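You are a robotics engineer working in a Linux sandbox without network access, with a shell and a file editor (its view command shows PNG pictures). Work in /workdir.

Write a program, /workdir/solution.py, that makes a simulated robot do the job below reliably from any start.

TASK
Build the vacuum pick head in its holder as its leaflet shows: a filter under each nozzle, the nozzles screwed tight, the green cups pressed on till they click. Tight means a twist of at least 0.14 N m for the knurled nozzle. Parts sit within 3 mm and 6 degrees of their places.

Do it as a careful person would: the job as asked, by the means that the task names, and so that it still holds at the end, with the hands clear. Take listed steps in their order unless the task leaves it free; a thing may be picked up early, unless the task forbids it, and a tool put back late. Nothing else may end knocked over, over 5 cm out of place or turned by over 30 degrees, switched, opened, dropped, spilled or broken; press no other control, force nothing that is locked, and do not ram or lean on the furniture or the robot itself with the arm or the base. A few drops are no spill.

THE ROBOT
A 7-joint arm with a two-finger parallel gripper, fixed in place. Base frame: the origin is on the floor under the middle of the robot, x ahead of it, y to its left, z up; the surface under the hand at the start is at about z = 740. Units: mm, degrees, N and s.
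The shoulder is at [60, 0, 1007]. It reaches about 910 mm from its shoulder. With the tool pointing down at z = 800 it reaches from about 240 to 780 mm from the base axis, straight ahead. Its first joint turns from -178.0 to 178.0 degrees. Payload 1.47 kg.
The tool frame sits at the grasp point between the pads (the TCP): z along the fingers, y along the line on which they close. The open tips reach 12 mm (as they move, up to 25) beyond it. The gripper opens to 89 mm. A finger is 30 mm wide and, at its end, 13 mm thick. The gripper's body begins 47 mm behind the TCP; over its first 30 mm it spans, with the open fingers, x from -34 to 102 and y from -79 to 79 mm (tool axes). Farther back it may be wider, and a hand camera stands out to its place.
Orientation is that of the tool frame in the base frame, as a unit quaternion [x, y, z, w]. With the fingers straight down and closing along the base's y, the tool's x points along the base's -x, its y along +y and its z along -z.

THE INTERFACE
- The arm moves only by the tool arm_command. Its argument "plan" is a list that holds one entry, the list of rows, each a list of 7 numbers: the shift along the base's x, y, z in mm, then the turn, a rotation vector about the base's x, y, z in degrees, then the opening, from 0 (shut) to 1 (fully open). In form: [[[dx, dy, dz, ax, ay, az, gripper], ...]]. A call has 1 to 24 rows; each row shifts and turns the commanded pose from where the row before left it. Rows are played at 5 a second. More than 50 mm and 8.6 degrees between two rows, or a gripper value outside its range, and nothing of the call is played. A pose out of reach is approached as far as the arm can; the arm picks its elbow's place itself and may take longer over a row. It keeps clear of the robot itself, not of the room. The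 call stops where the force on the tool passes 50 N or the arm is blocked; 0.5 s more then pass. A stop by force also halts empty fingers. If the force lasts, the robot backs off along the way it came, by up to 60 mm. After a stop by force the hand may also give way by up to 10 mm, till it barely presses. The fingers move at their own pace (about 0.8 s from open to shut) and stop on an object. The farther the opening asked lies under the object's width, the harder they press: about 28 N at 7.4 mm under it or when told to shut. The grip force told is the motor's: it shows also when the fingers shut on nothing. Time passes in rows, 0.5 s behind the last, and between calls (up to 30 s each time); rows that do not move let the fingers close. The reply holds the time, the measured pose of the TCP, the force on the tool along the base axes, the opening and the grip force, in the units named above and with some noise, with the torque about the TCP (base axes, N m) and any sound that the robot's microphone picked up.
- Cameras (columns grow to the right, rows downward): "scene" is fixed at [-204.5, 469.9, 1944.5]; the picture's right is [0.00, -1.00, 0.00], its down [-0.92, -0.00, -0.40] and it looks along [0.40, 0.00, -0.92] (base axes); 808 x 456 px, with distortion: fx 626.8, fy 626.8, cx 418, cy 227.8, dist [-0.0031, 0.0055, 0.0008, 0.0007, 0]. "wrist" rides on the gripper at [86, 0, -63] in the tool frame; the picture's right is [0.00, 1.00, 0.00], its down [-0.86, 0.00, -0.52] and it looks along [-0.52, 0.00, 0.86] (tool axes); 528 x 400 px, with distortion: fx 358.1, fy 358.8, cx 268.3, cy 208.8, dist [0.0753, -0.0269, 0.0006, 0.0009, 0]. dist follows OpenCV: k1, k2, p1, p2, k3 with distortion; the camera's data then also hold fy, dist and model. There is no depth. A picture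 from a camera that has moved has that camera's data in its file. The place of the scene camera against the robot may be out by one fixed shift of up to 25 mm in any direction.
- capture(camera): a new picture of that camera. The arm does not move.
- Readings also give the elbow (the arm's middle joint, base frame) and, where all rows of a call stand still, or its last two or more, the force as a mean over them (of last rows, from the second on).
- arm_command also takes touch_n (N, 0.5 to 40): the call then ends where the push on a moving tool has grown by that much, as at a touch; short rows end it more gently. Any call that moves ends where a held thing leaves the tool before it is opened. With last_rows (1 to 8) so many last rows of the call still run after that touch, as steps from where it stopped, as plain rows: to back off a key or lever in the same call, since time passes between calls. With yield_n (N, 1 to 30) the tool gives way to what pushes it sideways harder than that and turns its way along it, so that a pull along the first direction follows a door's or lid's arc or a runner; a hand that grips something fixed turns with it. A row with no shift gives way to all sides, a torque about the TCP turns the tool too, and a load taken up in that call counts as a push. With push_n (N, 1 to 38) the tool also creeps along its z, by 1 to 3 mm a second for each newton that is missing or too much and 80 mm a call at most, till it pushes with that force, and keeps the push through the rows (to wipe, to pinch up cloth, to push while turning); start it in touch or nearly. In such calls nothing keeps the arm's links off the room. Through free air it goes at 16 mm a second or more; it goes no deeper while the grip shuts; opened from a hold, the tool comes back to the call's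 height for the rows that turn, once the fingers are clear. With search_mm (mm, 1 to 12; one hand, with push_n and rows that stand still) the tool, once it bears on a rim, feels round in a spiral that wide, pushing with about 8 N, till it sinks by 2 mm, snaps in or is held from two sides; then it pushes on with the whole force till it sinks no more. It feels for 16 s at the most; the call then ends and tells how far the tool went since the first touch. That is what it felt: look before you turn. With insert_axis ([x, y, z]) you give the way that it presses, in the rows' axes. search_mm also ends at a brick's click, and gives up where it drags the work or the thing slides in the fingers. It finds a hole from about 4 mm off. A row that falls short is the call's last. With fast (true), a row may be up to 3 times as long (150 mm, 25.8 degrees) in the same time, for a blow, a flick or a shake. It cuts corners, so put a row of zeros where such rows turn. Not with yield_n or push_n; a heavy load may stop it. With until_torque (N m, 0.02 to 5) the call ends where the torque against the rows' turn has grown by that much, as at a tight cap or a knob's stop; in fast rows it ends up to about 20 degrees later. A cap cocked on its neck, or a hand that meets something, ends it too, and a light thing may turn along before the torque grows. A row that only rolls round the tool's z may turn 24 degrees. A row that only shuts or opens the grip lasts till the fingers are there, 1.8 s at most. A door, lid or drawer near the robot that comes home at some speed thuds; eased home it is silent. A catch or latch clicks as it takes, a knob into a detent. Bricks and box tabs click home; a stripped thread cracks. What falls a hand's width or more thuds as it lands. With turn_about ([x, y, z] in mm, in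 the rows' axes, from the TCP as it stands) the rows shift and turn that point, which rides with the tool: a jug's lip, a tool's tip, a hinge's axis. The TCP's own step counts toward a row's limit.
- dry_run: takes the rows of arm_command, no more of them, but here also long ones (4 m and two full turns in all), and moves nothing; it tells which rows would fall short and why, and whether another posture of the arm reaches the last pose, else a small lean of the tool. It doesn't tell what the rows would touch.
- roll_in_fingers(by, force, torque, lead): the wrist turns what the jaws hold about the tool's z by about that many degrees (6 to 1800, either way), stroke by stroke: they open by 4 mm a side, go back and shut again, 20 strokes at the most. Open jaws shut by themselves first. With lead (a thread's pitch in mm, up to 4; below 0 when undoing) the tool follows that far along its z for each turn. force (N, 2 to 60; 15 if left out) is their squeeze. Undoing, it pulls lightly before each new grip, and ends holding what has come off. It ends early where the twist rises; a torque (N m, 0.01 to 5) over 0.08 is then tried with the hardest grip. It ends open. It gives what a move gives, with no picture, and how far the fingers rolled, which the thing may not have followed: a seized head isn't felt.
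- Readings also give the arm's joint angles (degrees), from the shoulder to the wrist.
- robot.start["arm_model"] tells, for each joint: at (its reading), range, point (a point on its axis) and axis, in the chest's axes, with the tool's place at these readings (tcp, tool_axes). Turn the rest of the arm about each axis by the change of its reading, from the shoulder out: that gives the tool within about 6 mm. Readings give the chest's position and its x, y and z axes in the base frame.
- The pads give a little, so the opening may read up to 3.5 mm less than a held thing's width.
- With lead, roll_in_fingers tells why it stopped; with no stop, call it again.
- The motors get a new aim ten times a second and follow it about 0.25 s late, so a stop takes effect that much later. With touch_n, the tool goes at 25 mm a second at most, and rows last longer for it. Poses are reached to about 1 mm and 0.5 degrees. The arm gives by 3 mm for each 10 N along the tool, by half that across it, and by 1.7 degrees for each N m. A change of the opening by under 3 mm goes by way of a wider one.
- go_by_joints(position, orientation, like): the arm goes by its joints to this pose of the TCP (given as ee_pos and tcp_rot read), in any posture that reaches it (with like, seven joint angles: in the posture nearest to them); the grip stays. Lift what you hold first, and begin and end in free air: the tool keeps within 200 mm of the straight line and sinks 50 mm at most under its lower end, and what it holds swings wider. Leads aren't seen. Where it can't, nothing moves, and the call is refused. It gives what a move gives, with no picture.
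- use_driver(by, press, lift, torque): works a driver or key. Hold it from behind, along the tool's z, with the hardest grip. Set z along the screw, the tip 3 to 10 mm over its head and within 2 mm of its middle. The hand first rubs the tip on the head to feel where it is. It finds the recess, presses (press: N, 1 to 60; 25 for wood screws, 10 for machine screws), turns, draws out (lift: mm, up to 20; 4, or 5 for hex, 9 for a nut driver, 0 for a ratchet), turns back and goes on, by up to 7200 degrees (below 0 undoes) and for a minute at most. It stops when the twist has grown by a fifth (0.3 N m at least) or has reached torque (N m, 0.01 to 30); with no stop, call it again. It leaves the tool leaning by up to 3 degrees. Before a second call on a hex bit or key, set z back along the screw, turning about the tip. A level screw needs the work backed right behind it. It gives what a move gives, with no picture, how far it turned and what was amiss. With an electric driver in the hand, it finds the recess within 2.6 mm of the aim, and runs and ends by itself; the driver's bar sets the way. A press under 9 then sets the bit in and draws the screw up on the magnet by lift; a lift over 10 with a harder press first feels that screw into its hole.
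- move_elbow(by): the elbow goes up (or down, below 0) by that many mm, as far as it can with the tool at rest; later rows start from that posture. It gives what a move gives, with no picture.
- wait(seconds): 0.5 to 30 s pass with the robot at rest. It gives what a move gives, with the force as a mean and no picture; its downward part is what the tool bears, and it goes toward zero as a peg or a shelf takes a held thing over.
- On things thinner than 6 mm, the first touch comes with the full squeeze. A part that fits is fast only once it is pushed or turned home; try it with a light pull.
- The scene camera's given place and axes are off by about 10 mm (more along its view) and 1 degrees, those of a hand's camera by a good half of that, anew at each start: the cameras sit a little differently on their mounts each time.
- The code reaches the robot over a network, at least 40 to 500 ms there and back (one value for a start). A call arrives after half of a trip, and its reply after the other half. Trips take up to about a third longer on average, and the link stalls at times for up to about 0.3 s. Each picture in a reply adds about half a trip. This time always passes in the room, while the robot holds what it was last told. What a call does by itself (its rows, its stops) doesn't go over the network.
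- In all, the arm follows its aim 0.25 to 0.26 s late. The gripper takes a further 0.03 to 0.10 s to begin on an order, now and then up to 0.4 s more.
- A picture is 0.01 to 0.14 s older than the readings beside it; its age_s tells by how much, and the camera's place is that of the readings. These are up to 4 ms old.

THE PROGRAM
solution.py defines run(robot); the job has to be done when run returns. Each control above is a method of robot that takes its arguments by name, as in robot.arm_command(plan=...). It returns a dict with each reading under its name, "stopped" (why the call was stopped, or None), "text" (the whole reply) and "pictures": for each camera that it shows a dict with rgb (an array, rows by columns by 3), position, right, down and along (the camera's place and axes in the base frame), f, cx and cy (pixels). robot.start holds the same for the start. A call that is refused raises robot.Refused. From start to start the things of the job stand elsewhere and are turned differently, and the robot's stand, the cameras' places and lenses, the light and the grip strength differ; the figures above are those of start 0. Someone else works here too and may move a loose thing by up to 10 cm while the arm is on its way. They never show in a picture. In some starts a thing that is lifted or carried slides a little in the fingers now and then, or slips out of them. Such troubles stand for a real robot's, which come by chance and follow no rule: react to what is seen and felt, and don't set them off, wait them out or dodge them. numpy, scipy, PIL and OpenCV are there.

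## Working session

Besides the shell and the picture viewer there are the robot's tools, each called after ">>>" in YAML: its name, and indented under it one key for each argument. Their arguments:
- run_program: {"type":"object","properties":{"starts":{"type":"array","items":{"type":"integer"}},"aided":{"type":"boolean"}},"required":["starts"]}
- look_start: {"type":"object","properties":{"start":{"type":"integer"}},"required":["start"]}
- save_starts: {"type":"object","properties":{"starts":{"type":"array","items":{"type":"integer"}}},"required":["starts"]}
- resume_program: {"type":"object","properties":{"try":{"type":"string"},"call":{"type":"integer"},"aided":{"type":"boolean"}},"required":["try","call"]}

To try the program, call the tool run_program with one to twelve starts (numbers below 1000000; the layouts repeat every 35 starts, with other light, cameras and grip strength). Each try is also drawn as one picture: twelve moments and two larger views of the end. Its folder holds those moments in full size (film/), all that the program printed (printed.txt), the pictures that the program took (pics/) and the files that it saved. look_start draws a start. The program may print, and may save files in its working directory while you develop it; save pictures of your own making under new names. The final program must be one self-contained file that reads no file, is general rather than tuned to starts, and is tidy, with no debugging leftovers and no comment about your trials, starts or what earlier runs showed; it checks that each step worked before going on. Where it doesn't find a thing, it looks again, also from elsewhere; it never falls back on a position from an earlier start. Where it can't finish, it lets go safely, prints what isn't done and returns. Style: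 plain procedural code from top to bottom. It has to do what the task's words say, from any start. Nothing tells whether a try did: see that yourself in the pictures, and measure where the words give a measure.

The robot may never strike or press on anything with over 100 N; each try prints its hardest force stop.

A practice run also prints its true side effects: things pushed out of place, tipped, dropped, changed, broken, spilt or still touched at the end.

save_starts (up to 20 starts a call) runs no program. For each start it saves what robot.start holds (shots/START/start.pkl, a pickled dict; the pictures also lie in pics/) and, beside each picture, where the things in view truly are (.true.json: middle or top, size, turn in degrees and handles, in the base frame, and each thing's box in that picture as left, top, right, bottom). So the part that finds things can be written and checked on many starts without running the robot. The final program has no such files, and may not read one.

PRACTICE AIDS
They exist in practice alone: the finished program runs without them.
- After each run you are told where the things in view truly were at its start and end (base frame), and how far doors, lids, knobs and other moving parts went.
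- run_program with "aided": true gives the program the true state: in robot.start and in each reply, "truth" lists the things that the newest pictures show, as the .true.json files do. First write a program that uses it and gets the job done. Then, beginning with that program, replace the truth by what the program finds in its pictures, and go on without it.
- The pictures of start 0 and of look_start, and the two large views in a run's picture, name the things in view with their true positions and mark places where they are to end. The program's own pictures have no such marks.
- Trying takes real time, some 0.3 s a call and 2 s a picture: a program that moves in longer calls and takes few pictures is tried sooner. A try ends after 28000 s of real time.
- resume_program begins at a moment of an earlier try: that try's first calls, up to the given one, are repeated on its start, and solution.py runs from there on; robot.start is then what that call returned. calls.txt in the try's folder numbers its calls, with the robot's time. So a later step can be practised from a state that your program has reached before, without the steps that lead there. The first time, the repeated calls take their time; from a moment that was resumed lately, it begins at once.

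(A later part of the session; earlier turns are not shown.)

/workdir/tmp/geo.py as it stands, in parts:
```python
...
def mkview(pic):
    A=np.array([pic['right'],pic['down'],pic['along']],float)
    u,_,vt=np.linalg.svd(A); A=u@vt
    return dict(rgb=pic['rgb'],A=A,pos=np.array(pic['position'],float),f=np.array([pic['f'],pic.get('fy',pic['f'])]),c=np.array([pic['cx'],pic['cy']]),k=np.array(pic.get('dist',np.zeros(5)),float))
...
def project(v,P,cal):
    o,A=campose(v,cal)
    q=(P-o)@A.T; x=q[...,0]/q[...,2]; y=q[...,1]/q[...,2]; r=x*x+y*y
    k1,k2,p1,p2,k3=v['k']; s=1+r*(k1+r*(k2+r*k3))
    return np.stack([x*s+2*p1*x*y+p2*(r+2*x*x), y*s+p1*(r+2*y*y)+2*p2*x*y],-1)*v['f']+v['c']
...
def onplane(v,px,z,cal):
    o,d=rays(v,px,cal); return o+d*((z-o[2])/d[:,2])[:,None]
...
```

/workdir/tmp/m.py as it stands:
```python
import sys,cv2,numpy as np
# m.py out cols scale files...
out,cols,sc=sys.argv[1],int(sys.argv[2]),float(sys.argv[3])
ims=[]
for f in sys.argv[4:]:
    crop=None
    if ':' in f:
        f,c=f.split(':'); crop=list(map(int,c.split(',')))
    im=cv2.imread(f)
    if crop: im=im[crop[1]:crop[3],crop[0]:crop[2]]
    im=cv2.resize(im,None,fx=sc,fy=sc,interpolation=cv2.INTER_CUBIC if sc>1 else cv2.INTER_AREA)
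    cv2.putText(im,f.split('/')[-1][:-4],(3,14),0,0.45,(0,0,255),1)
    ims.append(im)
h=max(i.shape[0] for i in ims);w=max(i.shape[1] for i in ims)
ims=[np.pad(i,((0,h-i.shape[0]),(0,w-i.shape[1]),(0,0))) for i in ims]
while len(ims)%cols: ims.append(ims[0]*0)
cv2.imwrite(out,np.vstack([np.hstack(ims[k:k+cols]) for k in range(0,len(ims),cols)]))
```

View /workdir/tmp/a.png

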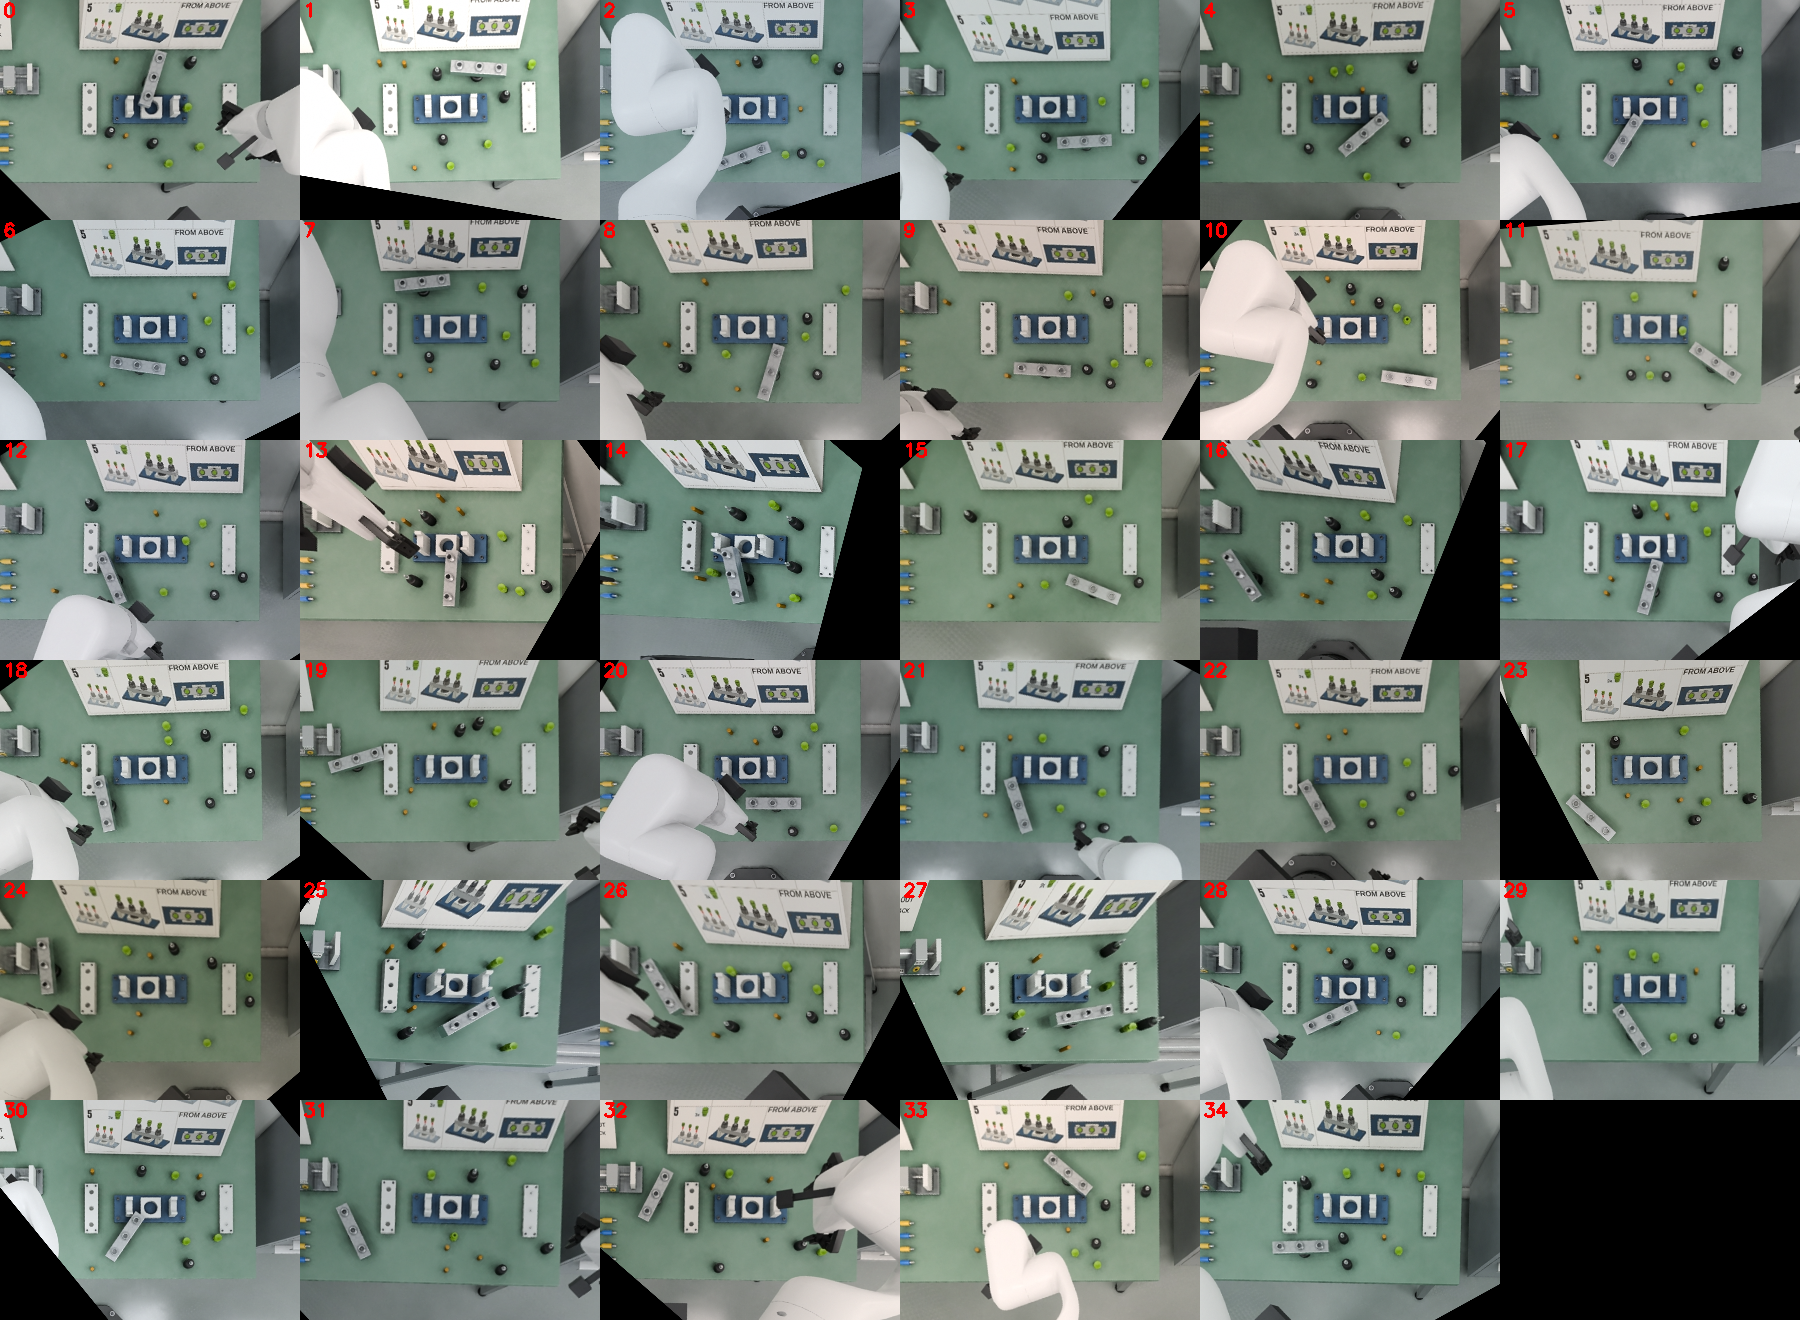

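```bash
cd /workdir; cat > tmp/g1.py <<'E'
import sys,json; sys.path.insert(0,'tmp')
from geo import *
Z6=np.zeros(6)
Hs=pickle.load(open('tmp/holders.pkl','rb'))
G=[([-15,44.5,-25],[15,57.5,12]),([-15,-57.5,-25],[15,-44.5,12]),([-30,-52,-150],[30,52,-47]),([-12,-79,-90],[12,79,-35]),([72,-15,-90],[104,15,-50]),([-66,-20,-125],[-35,20,-75]),([-50,-50,-250],[50,50,-150])]
def draw(im,v,B,T,col,sc,off):
    for lo,hi in B:
        C=np.array([[(lo,hi)[a][0],(lo,hi)[b][1],(lo,hi)[c][2]] for a in(0,1) for b in(0,1) for c in(0,1)],float)
        q=((project(v,T(C),Z6)-off+.5)*sc).astype(int)
        for i in range(8):
            for k in(1,2,4):
                if not i&k: cv2.line(im,tuple(q[i]),tuple(q[i|k]),col,1)
ims=[]
for i in (13,14,16,4,11,26):
    d=pickle.load(open(f'shots/{i}/start.pkl','rb')); v=mkview(d['pictures']['scene'])
    R=Rot.from_quat(d['tcp_rot']); T=lambda C:R.apply(C)+d['ee_pos']
    c=project(v,T(np.array([[10,0,-80.]])),Z6)[0]; off=np.round(c-[100,100]).astype(int)
    pad=np.pad(v['rgb'][:,:,::-1],((200,200),(200,200),(0,0)))
    im=cv2.resize(pad[off[1]+200:off[1]+400,off[0]+200:off[0]+400],None,fx=3,fy=3,interpolation=cv2.INTER_CUBIC)
    draw(im,v,G,T,(0,0,255),3,off); ims.append(im)
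cv2.imwrite('tmp/a.png',np.vstack([np.hstack(ims[:3]),np.hstack(ims[3:])]))
E
python3 tmp/g1.py; python3 tmp/m.py tmp/b.png 2 1 shots/{14,16,24,25,27,31}/pics/000_scene.png
cat > solution.py <<'E'
def run(robot):
    for plan in ([[300,0,-200,0,0,0,1]], [[100,0,-200,0,0,-100,1],[0,0,0,0,0,-150,1],[0,0,0,0,0,-150,1],[0,0,50,0,0,0,1]],[[200,0,-200,0,0,0,1],[200,200,0,0,0,0,1],[0,0,0,0,0,170,1]],[[0,0,-100,0,0,-260,1]]):
        r=robot.dry_run(plan=[plan]); print(r)
E
```

```text
(no output)
```

>>> run_program:
  starts: [10]

```text
start 10: the program ran to its end; ended at 2 s after 4 calls; force stops 0; side effects: none; picture: runs/009_start10/film.png
truly, at the start (base frame, mm): pick head body middle [544.0, 21.0, 769.0], turned 126.0 degrees; bronze filter middle [395.0, 247.0, 752.0], turned -168.0 degrees; bronze filter middle [594.0, 301.0, 752.0], turned -46.0 degrees; bronze filter middle [590.0, 403.0, 752.0], turned 100.0 degrees; knurled nozzle middle [648.0, 245.0, 764.0], turned 49.0 degrees; suction cup middle [673.0, 195.0, 753.0], turned 31.0 degrees; knurled nozzle middle [337.0, 219.0, 764.0], turned -51.0 degrees; suction cup middle [455.0, 125.0, 753.0], turned 66.0 degrees; knurled nozzle middle [618.0, 334.0, 764.0], turned -43.0 degrees; suction cup middle [670.0, 150.0, 753.0], turned -17.0 degrees; pick head leaflet middle [727.0, 444.0, 873.0], turned -45.0 degrees
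truly, at the end (base frame, mm): pick head body middle [544.0, 21.0, 769.0], turned 126.0 degrees; bronze filter middle [395.0, 247.0, 752.0], turned -168.0 degrees; bronze filter middle [594.0, 301.0, 752.0], turned -46.0 degrees; bronze filter middle [590.0, 403.0, 752.0], turned 100.0 degrees; knurled nozzle middle [648.0, 245.0, 764.0], turned 49.0 degrees; suction cup middle [673.0, 195.0, 753.0], turned 31.0 degrees; knurled nozzle middle [337.0, 219.0, 764.0], turned -51.0 degrees; suction cup middle [455.0, 125.0, 753.0], turned 66.0 degrees; knurled nozzle middle [618.0, 334.0, 764.0], turned -43.0 degrees; suction cup middle [670.0, 150.0, 753.0], turned -17.0 degrees; pick head leaflet middle [727.0, 444.0, 873.0], turned -45.0 degrees
{'stopped': None, 'text': 'would fall short: row 1 (row 1: the arm is stretched; short by 29.0 mm and 0.0 degrees; no clear posture reaches the last pose from here; it does with the tool turned by [21.0, -21.0, 0.0] degrees about the base axes)', 'would fall short': 'row 1 (row 1: the arm is stretched; short by 29.0 mm and 0.0 degrees; no clear posture reaches the last pose from here; it does with the tool turned by [21.0, -21.0, 0.0] degrees about the base axes)', 'pictures': {}}
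{'stopped': None, 'text': 'would fall short: row 3, 4 (row 3: joint 7 at its end (1 is at the shoulder); short by 0.0 mm and 32.0 degrees; another posture of the arm reaches the last pose)', 'would fall short': 'row 3, 4 (row 3: joint 7 at its end (1 is at the shoulder); short by 0.0 mm and 32.0 degrees; another posture of the arm reaches the last pose)', 'pictures': {}}
{'stopped': None, 'text': 'would fall short: row 2, 3 (row 2: the arm is stretched; short by 208.0 mm and 0.0 degrees; no clear posture reaches the last pose from here)', 'would fall short': 'row 2, 3 (row 2: the arm is stretched; short by 208.0 mm and 0.0 degrees; no clear posture reaches the last pose from here)', 'pictures': {}}
{'stopped': None, 'text': 'every row is in reach', 'every row is in reach': '', 'pictures': {}}
```

View /workdir/tmp/a.png

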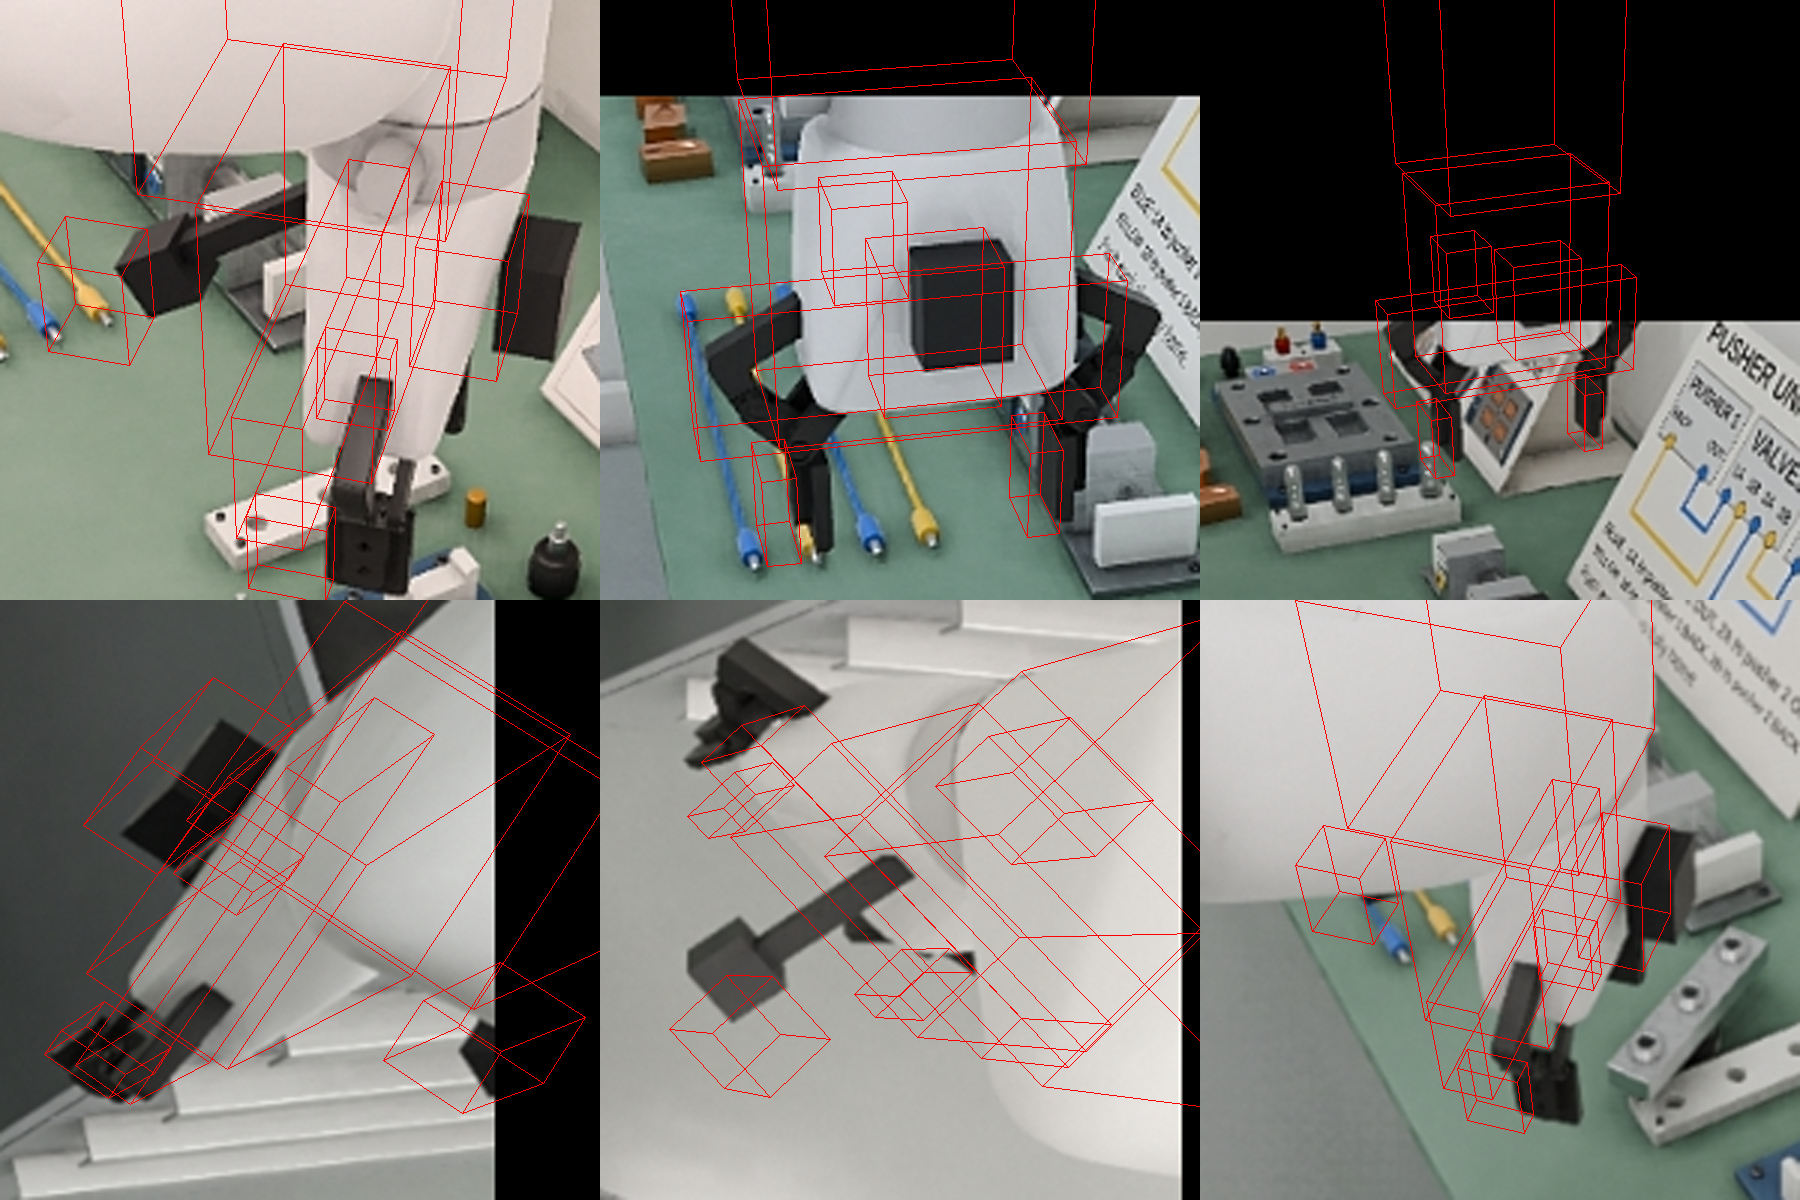

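View /workdir/tmp/b.png

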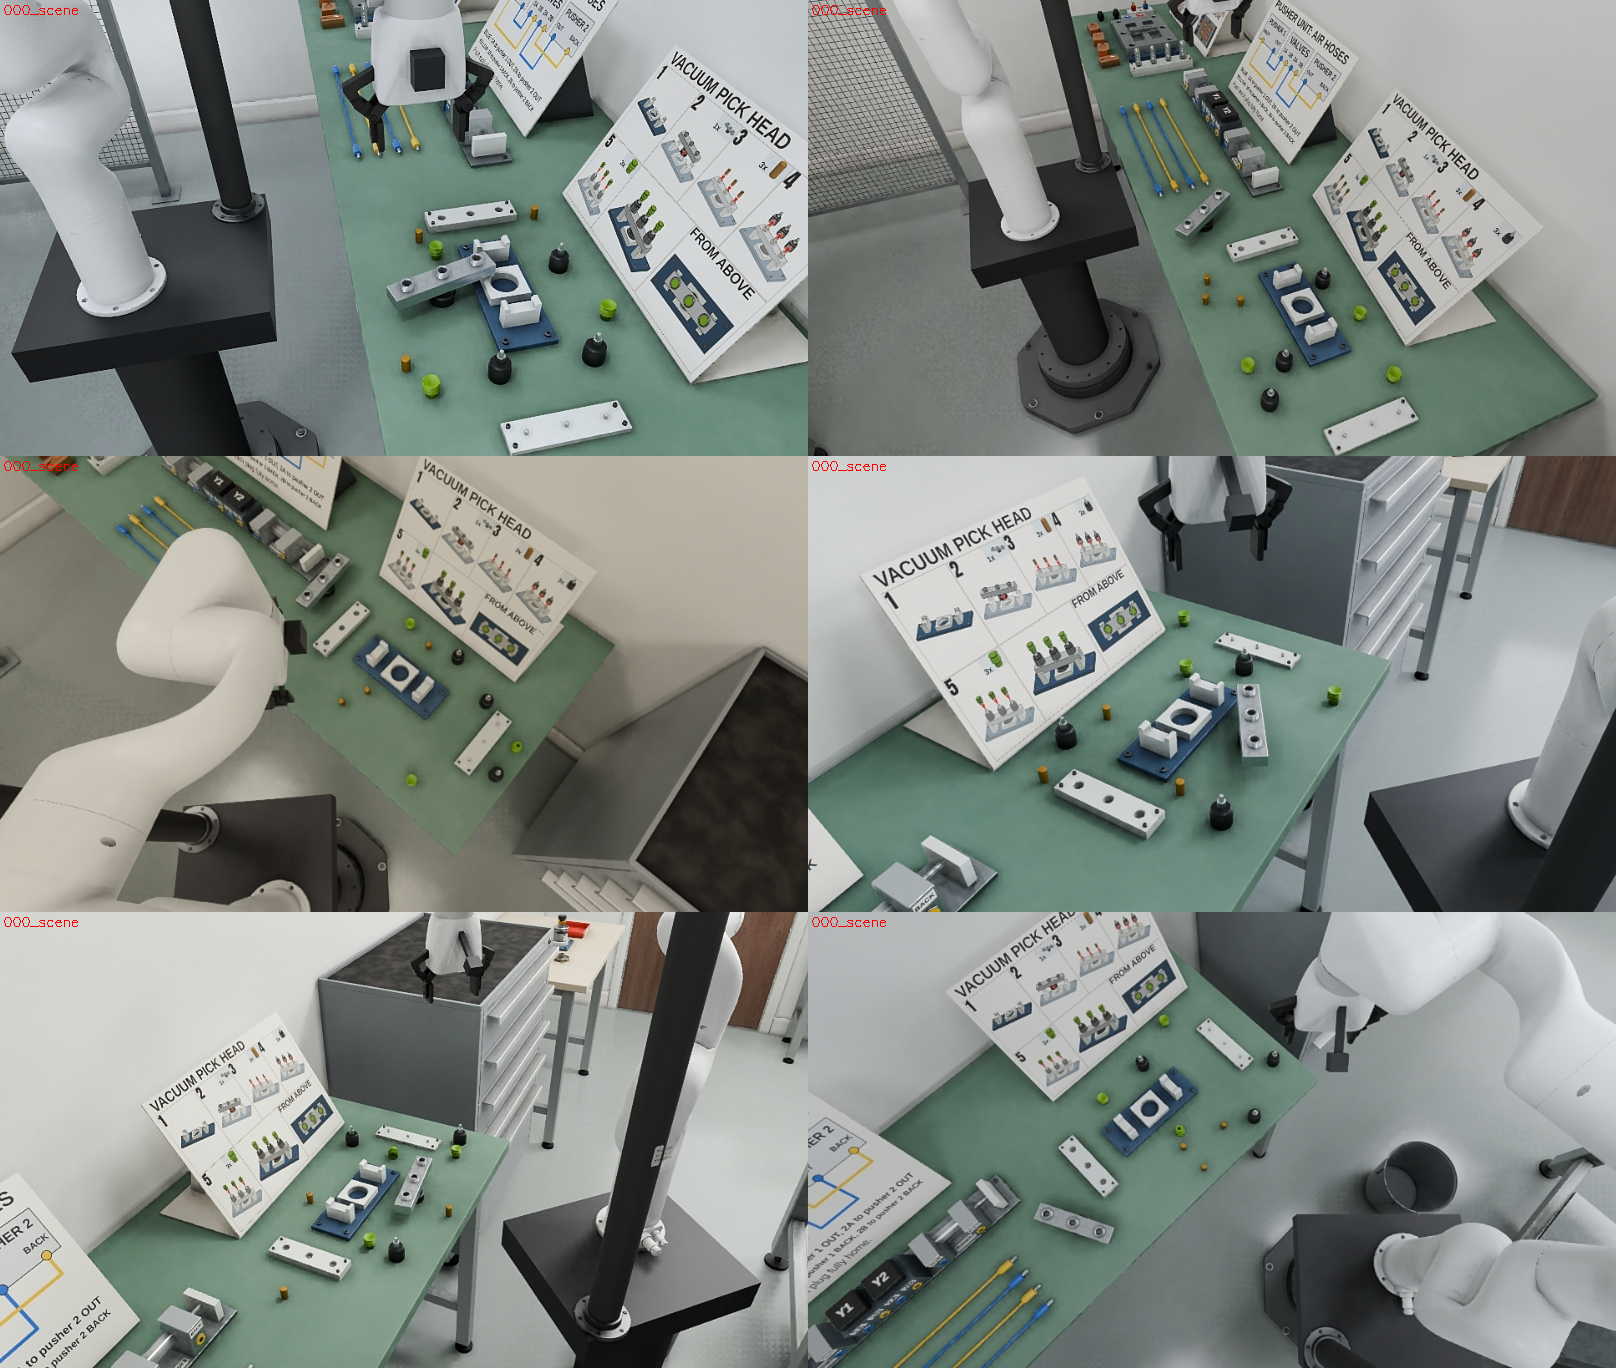

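```bash
cd /workdir; cat > tmp/g2.py <<'E'
import sys,json; sys.path.insert(0,'tmp')
from geo import *
Z6=np.zeros(6)
Hs=pickle.load(open('tmp/holders.pkl','rb'))
def V(i): return mkview(pickle.load(open(f'shots/{i}/start.pkl','rb'))['pictures']['scene'])
def st(i,px,z):
    x,y,yaw=Hs[i]; yaw=round(yaw/45)*45
    return Rot.from_euler('z',-yaw,degrees=True).apply(onplane(V(i),px,z,Z6)-[x,y,0]).round()
print('cab floor',st(24,[(510,402)],0),st(2,[(578,408)],0),st(8,[(538,382)],0))
for z in (900,1000,1050): print('cab top',z,st(24,[(633,404),(765,191)],z)[:,:2].tolist(),st(8,[(678,402)],z)[:,:2],st(27,[(318,68),(486,104)],z)[:,:2].tolist())
print('leaf foot',st(25,[(186,314),(357,174)],740),'top',st(25,[(53,118),(278,21)],1005))
print('leaf foot',st(16,[(504,195),(597,346)],740),'top',st(16,[(588,88),(735,228)],1005))
print('pusher',st(25,[(189,415),(150,384),(128,450)],745), st(14,[(470,153),(512,160),(485,168)],745),[st(14,[(472,140),(506,135)],z) for z in(780,790,800)],[st(25,[(121,382),(170,404)],z) for z in(780,790,800)])
print('bench',st(24,[(455,397),(615,190)],740),st(25,[(583,203)],740))
E
python3 tmp/g2.py
```

```text
cab floor [[539. -69.   0.]] [[553. -48.   0.]] [[553. -40.   0.]]
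cab top 900 [[547.0, -39.0], [544.0, 461.0]] [[554. -47.]] [[646.0, 495.0], [617.0, -37.0]]
cab top 1000 [[510.0, -67.0], [508.0, 369.0]] [[510. -78.]] [[429.0, 345.0], [404.0, -108.0]]
cab top 1050 [[492.0, -80.0], [490.0, 322.0]] [[488. -94.]] [[320.0, 270.0], [297.0, -144.0]]
leaf foot [[-213.  180.  740.]
 [ 221.  193.  740.]] top [[-217.  329. 1005.]
 [ 220.  341. 1005.]]
leaf foot [[-287.  183.  740.]
 [ 133.  141.  740.]] top [[-262.  325. 1005.]
 [ 150.  285. 1005.]]
pusher [[-335.   43.  745.]
 [-326.  119.  745.]
 [-402.   65.  745.]] [[-363.   51.  745.]
 [-324.  122.  745.]
 [-308.   65.  745.]] [array([[-353.,   50.,  780.],
       [-357.,  118.,  780.]]), array([[-338.,   45.,  790.],
       [-342.,  112.,  790.]]), array([[-322.,   41.,  800.],
       [-326.,  106.,  800.]])] [array([[-357.,  119.,  780.],
       [-351.,   45.,  780.]]), array([[-362.,  110.,  790.],
       [-355.,   37.,  790.]]), array([[-366.,  100.,  800.],
       [-359.,   29.,  800.]])]
bench [[ 329. -212.  740.]
 [ 333.  384.  740.]] [[ 340. -208.  740.]]
```

```bash
cd /workdir; ls; ls tmp runs; cat lib0.py; cat tmp/geo.py
```

```text
lib0.py
pics
runs
shots
solution.py
start0
tmp
runs:
002_start1
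004_start10
005_start10
006_start10
007_start10
008_start10
009_start10

tmp:
a.png
b.png
c.png
c1.py
c2.py
c3.py
c4.py
cal0.npy
cal1.npy
g1.py
g2.py
geo.py
h1.py
holders.pkl
m.py
s1.png
s2.png
s3.png
s4.png
s5.png
sheet.py
t2.py
w1.png
import numpy as np, cv2, pickle
from scipy.spatial.transform import Rotation as Rot
S={}
def down(yaw):
    return Rot.from_euler('z',yaw,degrees=True)*Rot.from_quat([0,1,0,0])
def begin(robot):
    S['r']=robot; S['p']=np.array(robot.start['ee_pos'],float); S['R']=Rot.from_quat(robot.start['tcp_rot']); S['g']=1.0 if robot.start['grip_width']>85 else S.get('g0',0.0); S['last']=robot.start
def note(r):
    S['last']=r; return r
def brief(r,tag=''):
    R=Rot.from_quat(r['tcp_rot'])
    print(tag,'t',r['time'],'p',r['ee_pos'],'z',R.apply([0,0,1]).round(3),'x',R.apply([-1,0,0]).round(3),'F',r['wrist_force'],'T',r['wrist_torque'],'w',r['grip_width'],r['grip_force'],'stop',r['stopped'],'pics',list(r.get('pictures',{})))
def move(p=None,R=None,g=None,step=45,astep=8,**kw):
    p=S['p'] if p is None else np.array(p,float); R=S['R'] if R is None else R; g=S['g'] if g is None else g
    d=p-S['p']; a=(R*S['R'].inv()).as_rotvec(degrees=True)
    n=max(1,int(np.ceil(max(np.linalg.norm(d)/step,np.linalg.norm(a)/astep))))
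    rows=[[*(d/n),*(a/n),g]]*n
    rows=[[float(x) for x in r] for r in rows]
    for k in range(0,n,24):
        r=note(S['r'].arm_command(plan=[rows[k:k+24]],**kw))
        if r['stopped']: break
    S['g']=g
    if r['stopped']:
        S['p']=np.array(r['ee_pos']); S['R']=Rot.from_quat(r['tcp_rot'])
    else: S['p']=p; S['R']=R
    return r
CAM=np.array([86,0,-63.]); ALONG=np.array([-0.517,0,0.856])
def lookat(pt,yaw,dist,pitch=0):
    R=down(yaw)*Rot.from_euler('y',pitch,degrees=True)
    p=np.array(pt)-R.apply(CAM+ALONG*dist)
    return p,R
def goyaw(p,yaw,pitch=0,g=None):
    # moves with continuous yaw
    y0=S.get('yaw',0); n=max(1,int(np.ceil(abs(yaw-y0)/120))); p0=S['p'].copy()
    for k in range(1,n+1):
        r=move(p0+(np.array(p)-p0)*k/n, down(y0+(yaw-y0)*k/n)*Rot.from_euler('y',pitch,degrees=True),g)
    S['yaw']=yaw
    return r
LOG=[]
def cap(cam='wrist',tag=''):
    r=S['r'].capture(camera=cam)
    LOG.append((tag,cam,r,S['last']))
    return r
def savelog(name='log.pkl'):
    pickle.dump(LOG,open(name,'wb'))
def txt(r,tag=''): print('   ',tag,' | '.join(l for l in r['text'].split('\n') if not l.startswith(('chest','elbow','joint','tcp_rot'))).replace('wrist_','').replace('the force on the tool changed by as much as was asked; the commanded pose now lies on the row\'s line, as far along as the tool got','TOUCH'))
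def sync():
    r=S['last']; S['p']=np.array(r['ee_pos'],float); S['R']=Rot.from_quat(r['tcp_rot'])
def servo(p,yaw,pitch=0,n=4):
    R=down(yaw)*Rot.from_euler('y',pitch,degrees=True)
    for i in range(n):
        sync()
        e=np.linalg.norm(S['p']-p); a=np.degrees((R*S['R'].inv()).magnitude())
        print('     servo',(S['p']-p).round(1),round(a,2))
        if e<0.3 and a<0.2: break
        move(p,R)
    sync()
import numpy as np, cv2, pickle
from scipy.spatial.transform import Rotation as Rot
from scipy.optimize import least_squares
from scipy.ndimage import map_coordinates
def mkview(pic):
    A=np.array([pic['right'],pic['down'],pic['along']],float)
    u,_,vt=np.linalg.svd(A); A=u@vt
    return dict(rgb=pic['rgb'],A=A,pos=np.array(pic['position'],float),f=np.array([pic['f'],pic.get('fy',pic['f'])]),c=np.array([pic['cx'],pic['cy']]),k=np.array(pic.get('dist',np.zeros(5)),float))
def campose(v,cal):
    return v['pos']+v['A'].T@cal[:3], Rot.from_rotvec(cal[3:6],degrees=True).as_matrix()@v['A']
def project(v,P,cal):
    o,A=campose(v,cal)
    q=(P-o)@A.T; x=q[...,0]/q[...,2]; y=q[...,1]/q[...,2]; r=x*x+y*y
    k1,k2,p1,p2,k3=v['k']; s=1+r*(k1+r*(k2+r*k3))
    return np.stack([x*s+2*p1*x*y+p2*(r+2*x*x), y*s+p1*(r+2*y*y)+2*p2*x*y],-1)*v['f']+v['c']
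def rays(v,px,cal):
    o,A=campose(v,cal)
    K=np.array([[v['f'][0],0,v['c'][0]],[0,v['f'][1],v['c'][1]],[0,0,1]])
    n=cv2.undistortPoints(np.array(px,float).reshape(-1,1,2),K,v['k']).reshape(-1,2)
    return o,np.c_[n,np.ones(len(n))]@A
def onplane(v,px,z,cal):
    o,d=rays(v,px,cal); return o+d*((z-o[2])/d[:,2])[:,None]
def loadlog(p):
    L=pickle.load(open(p,'rb'))
    out=[]
    for tag,cam,r,last in L:
        v=mkview(r['pictures'][cam]); v['tag']=tag; v['last']=last; v['cam']=cam; out.append(v)
    return out
```

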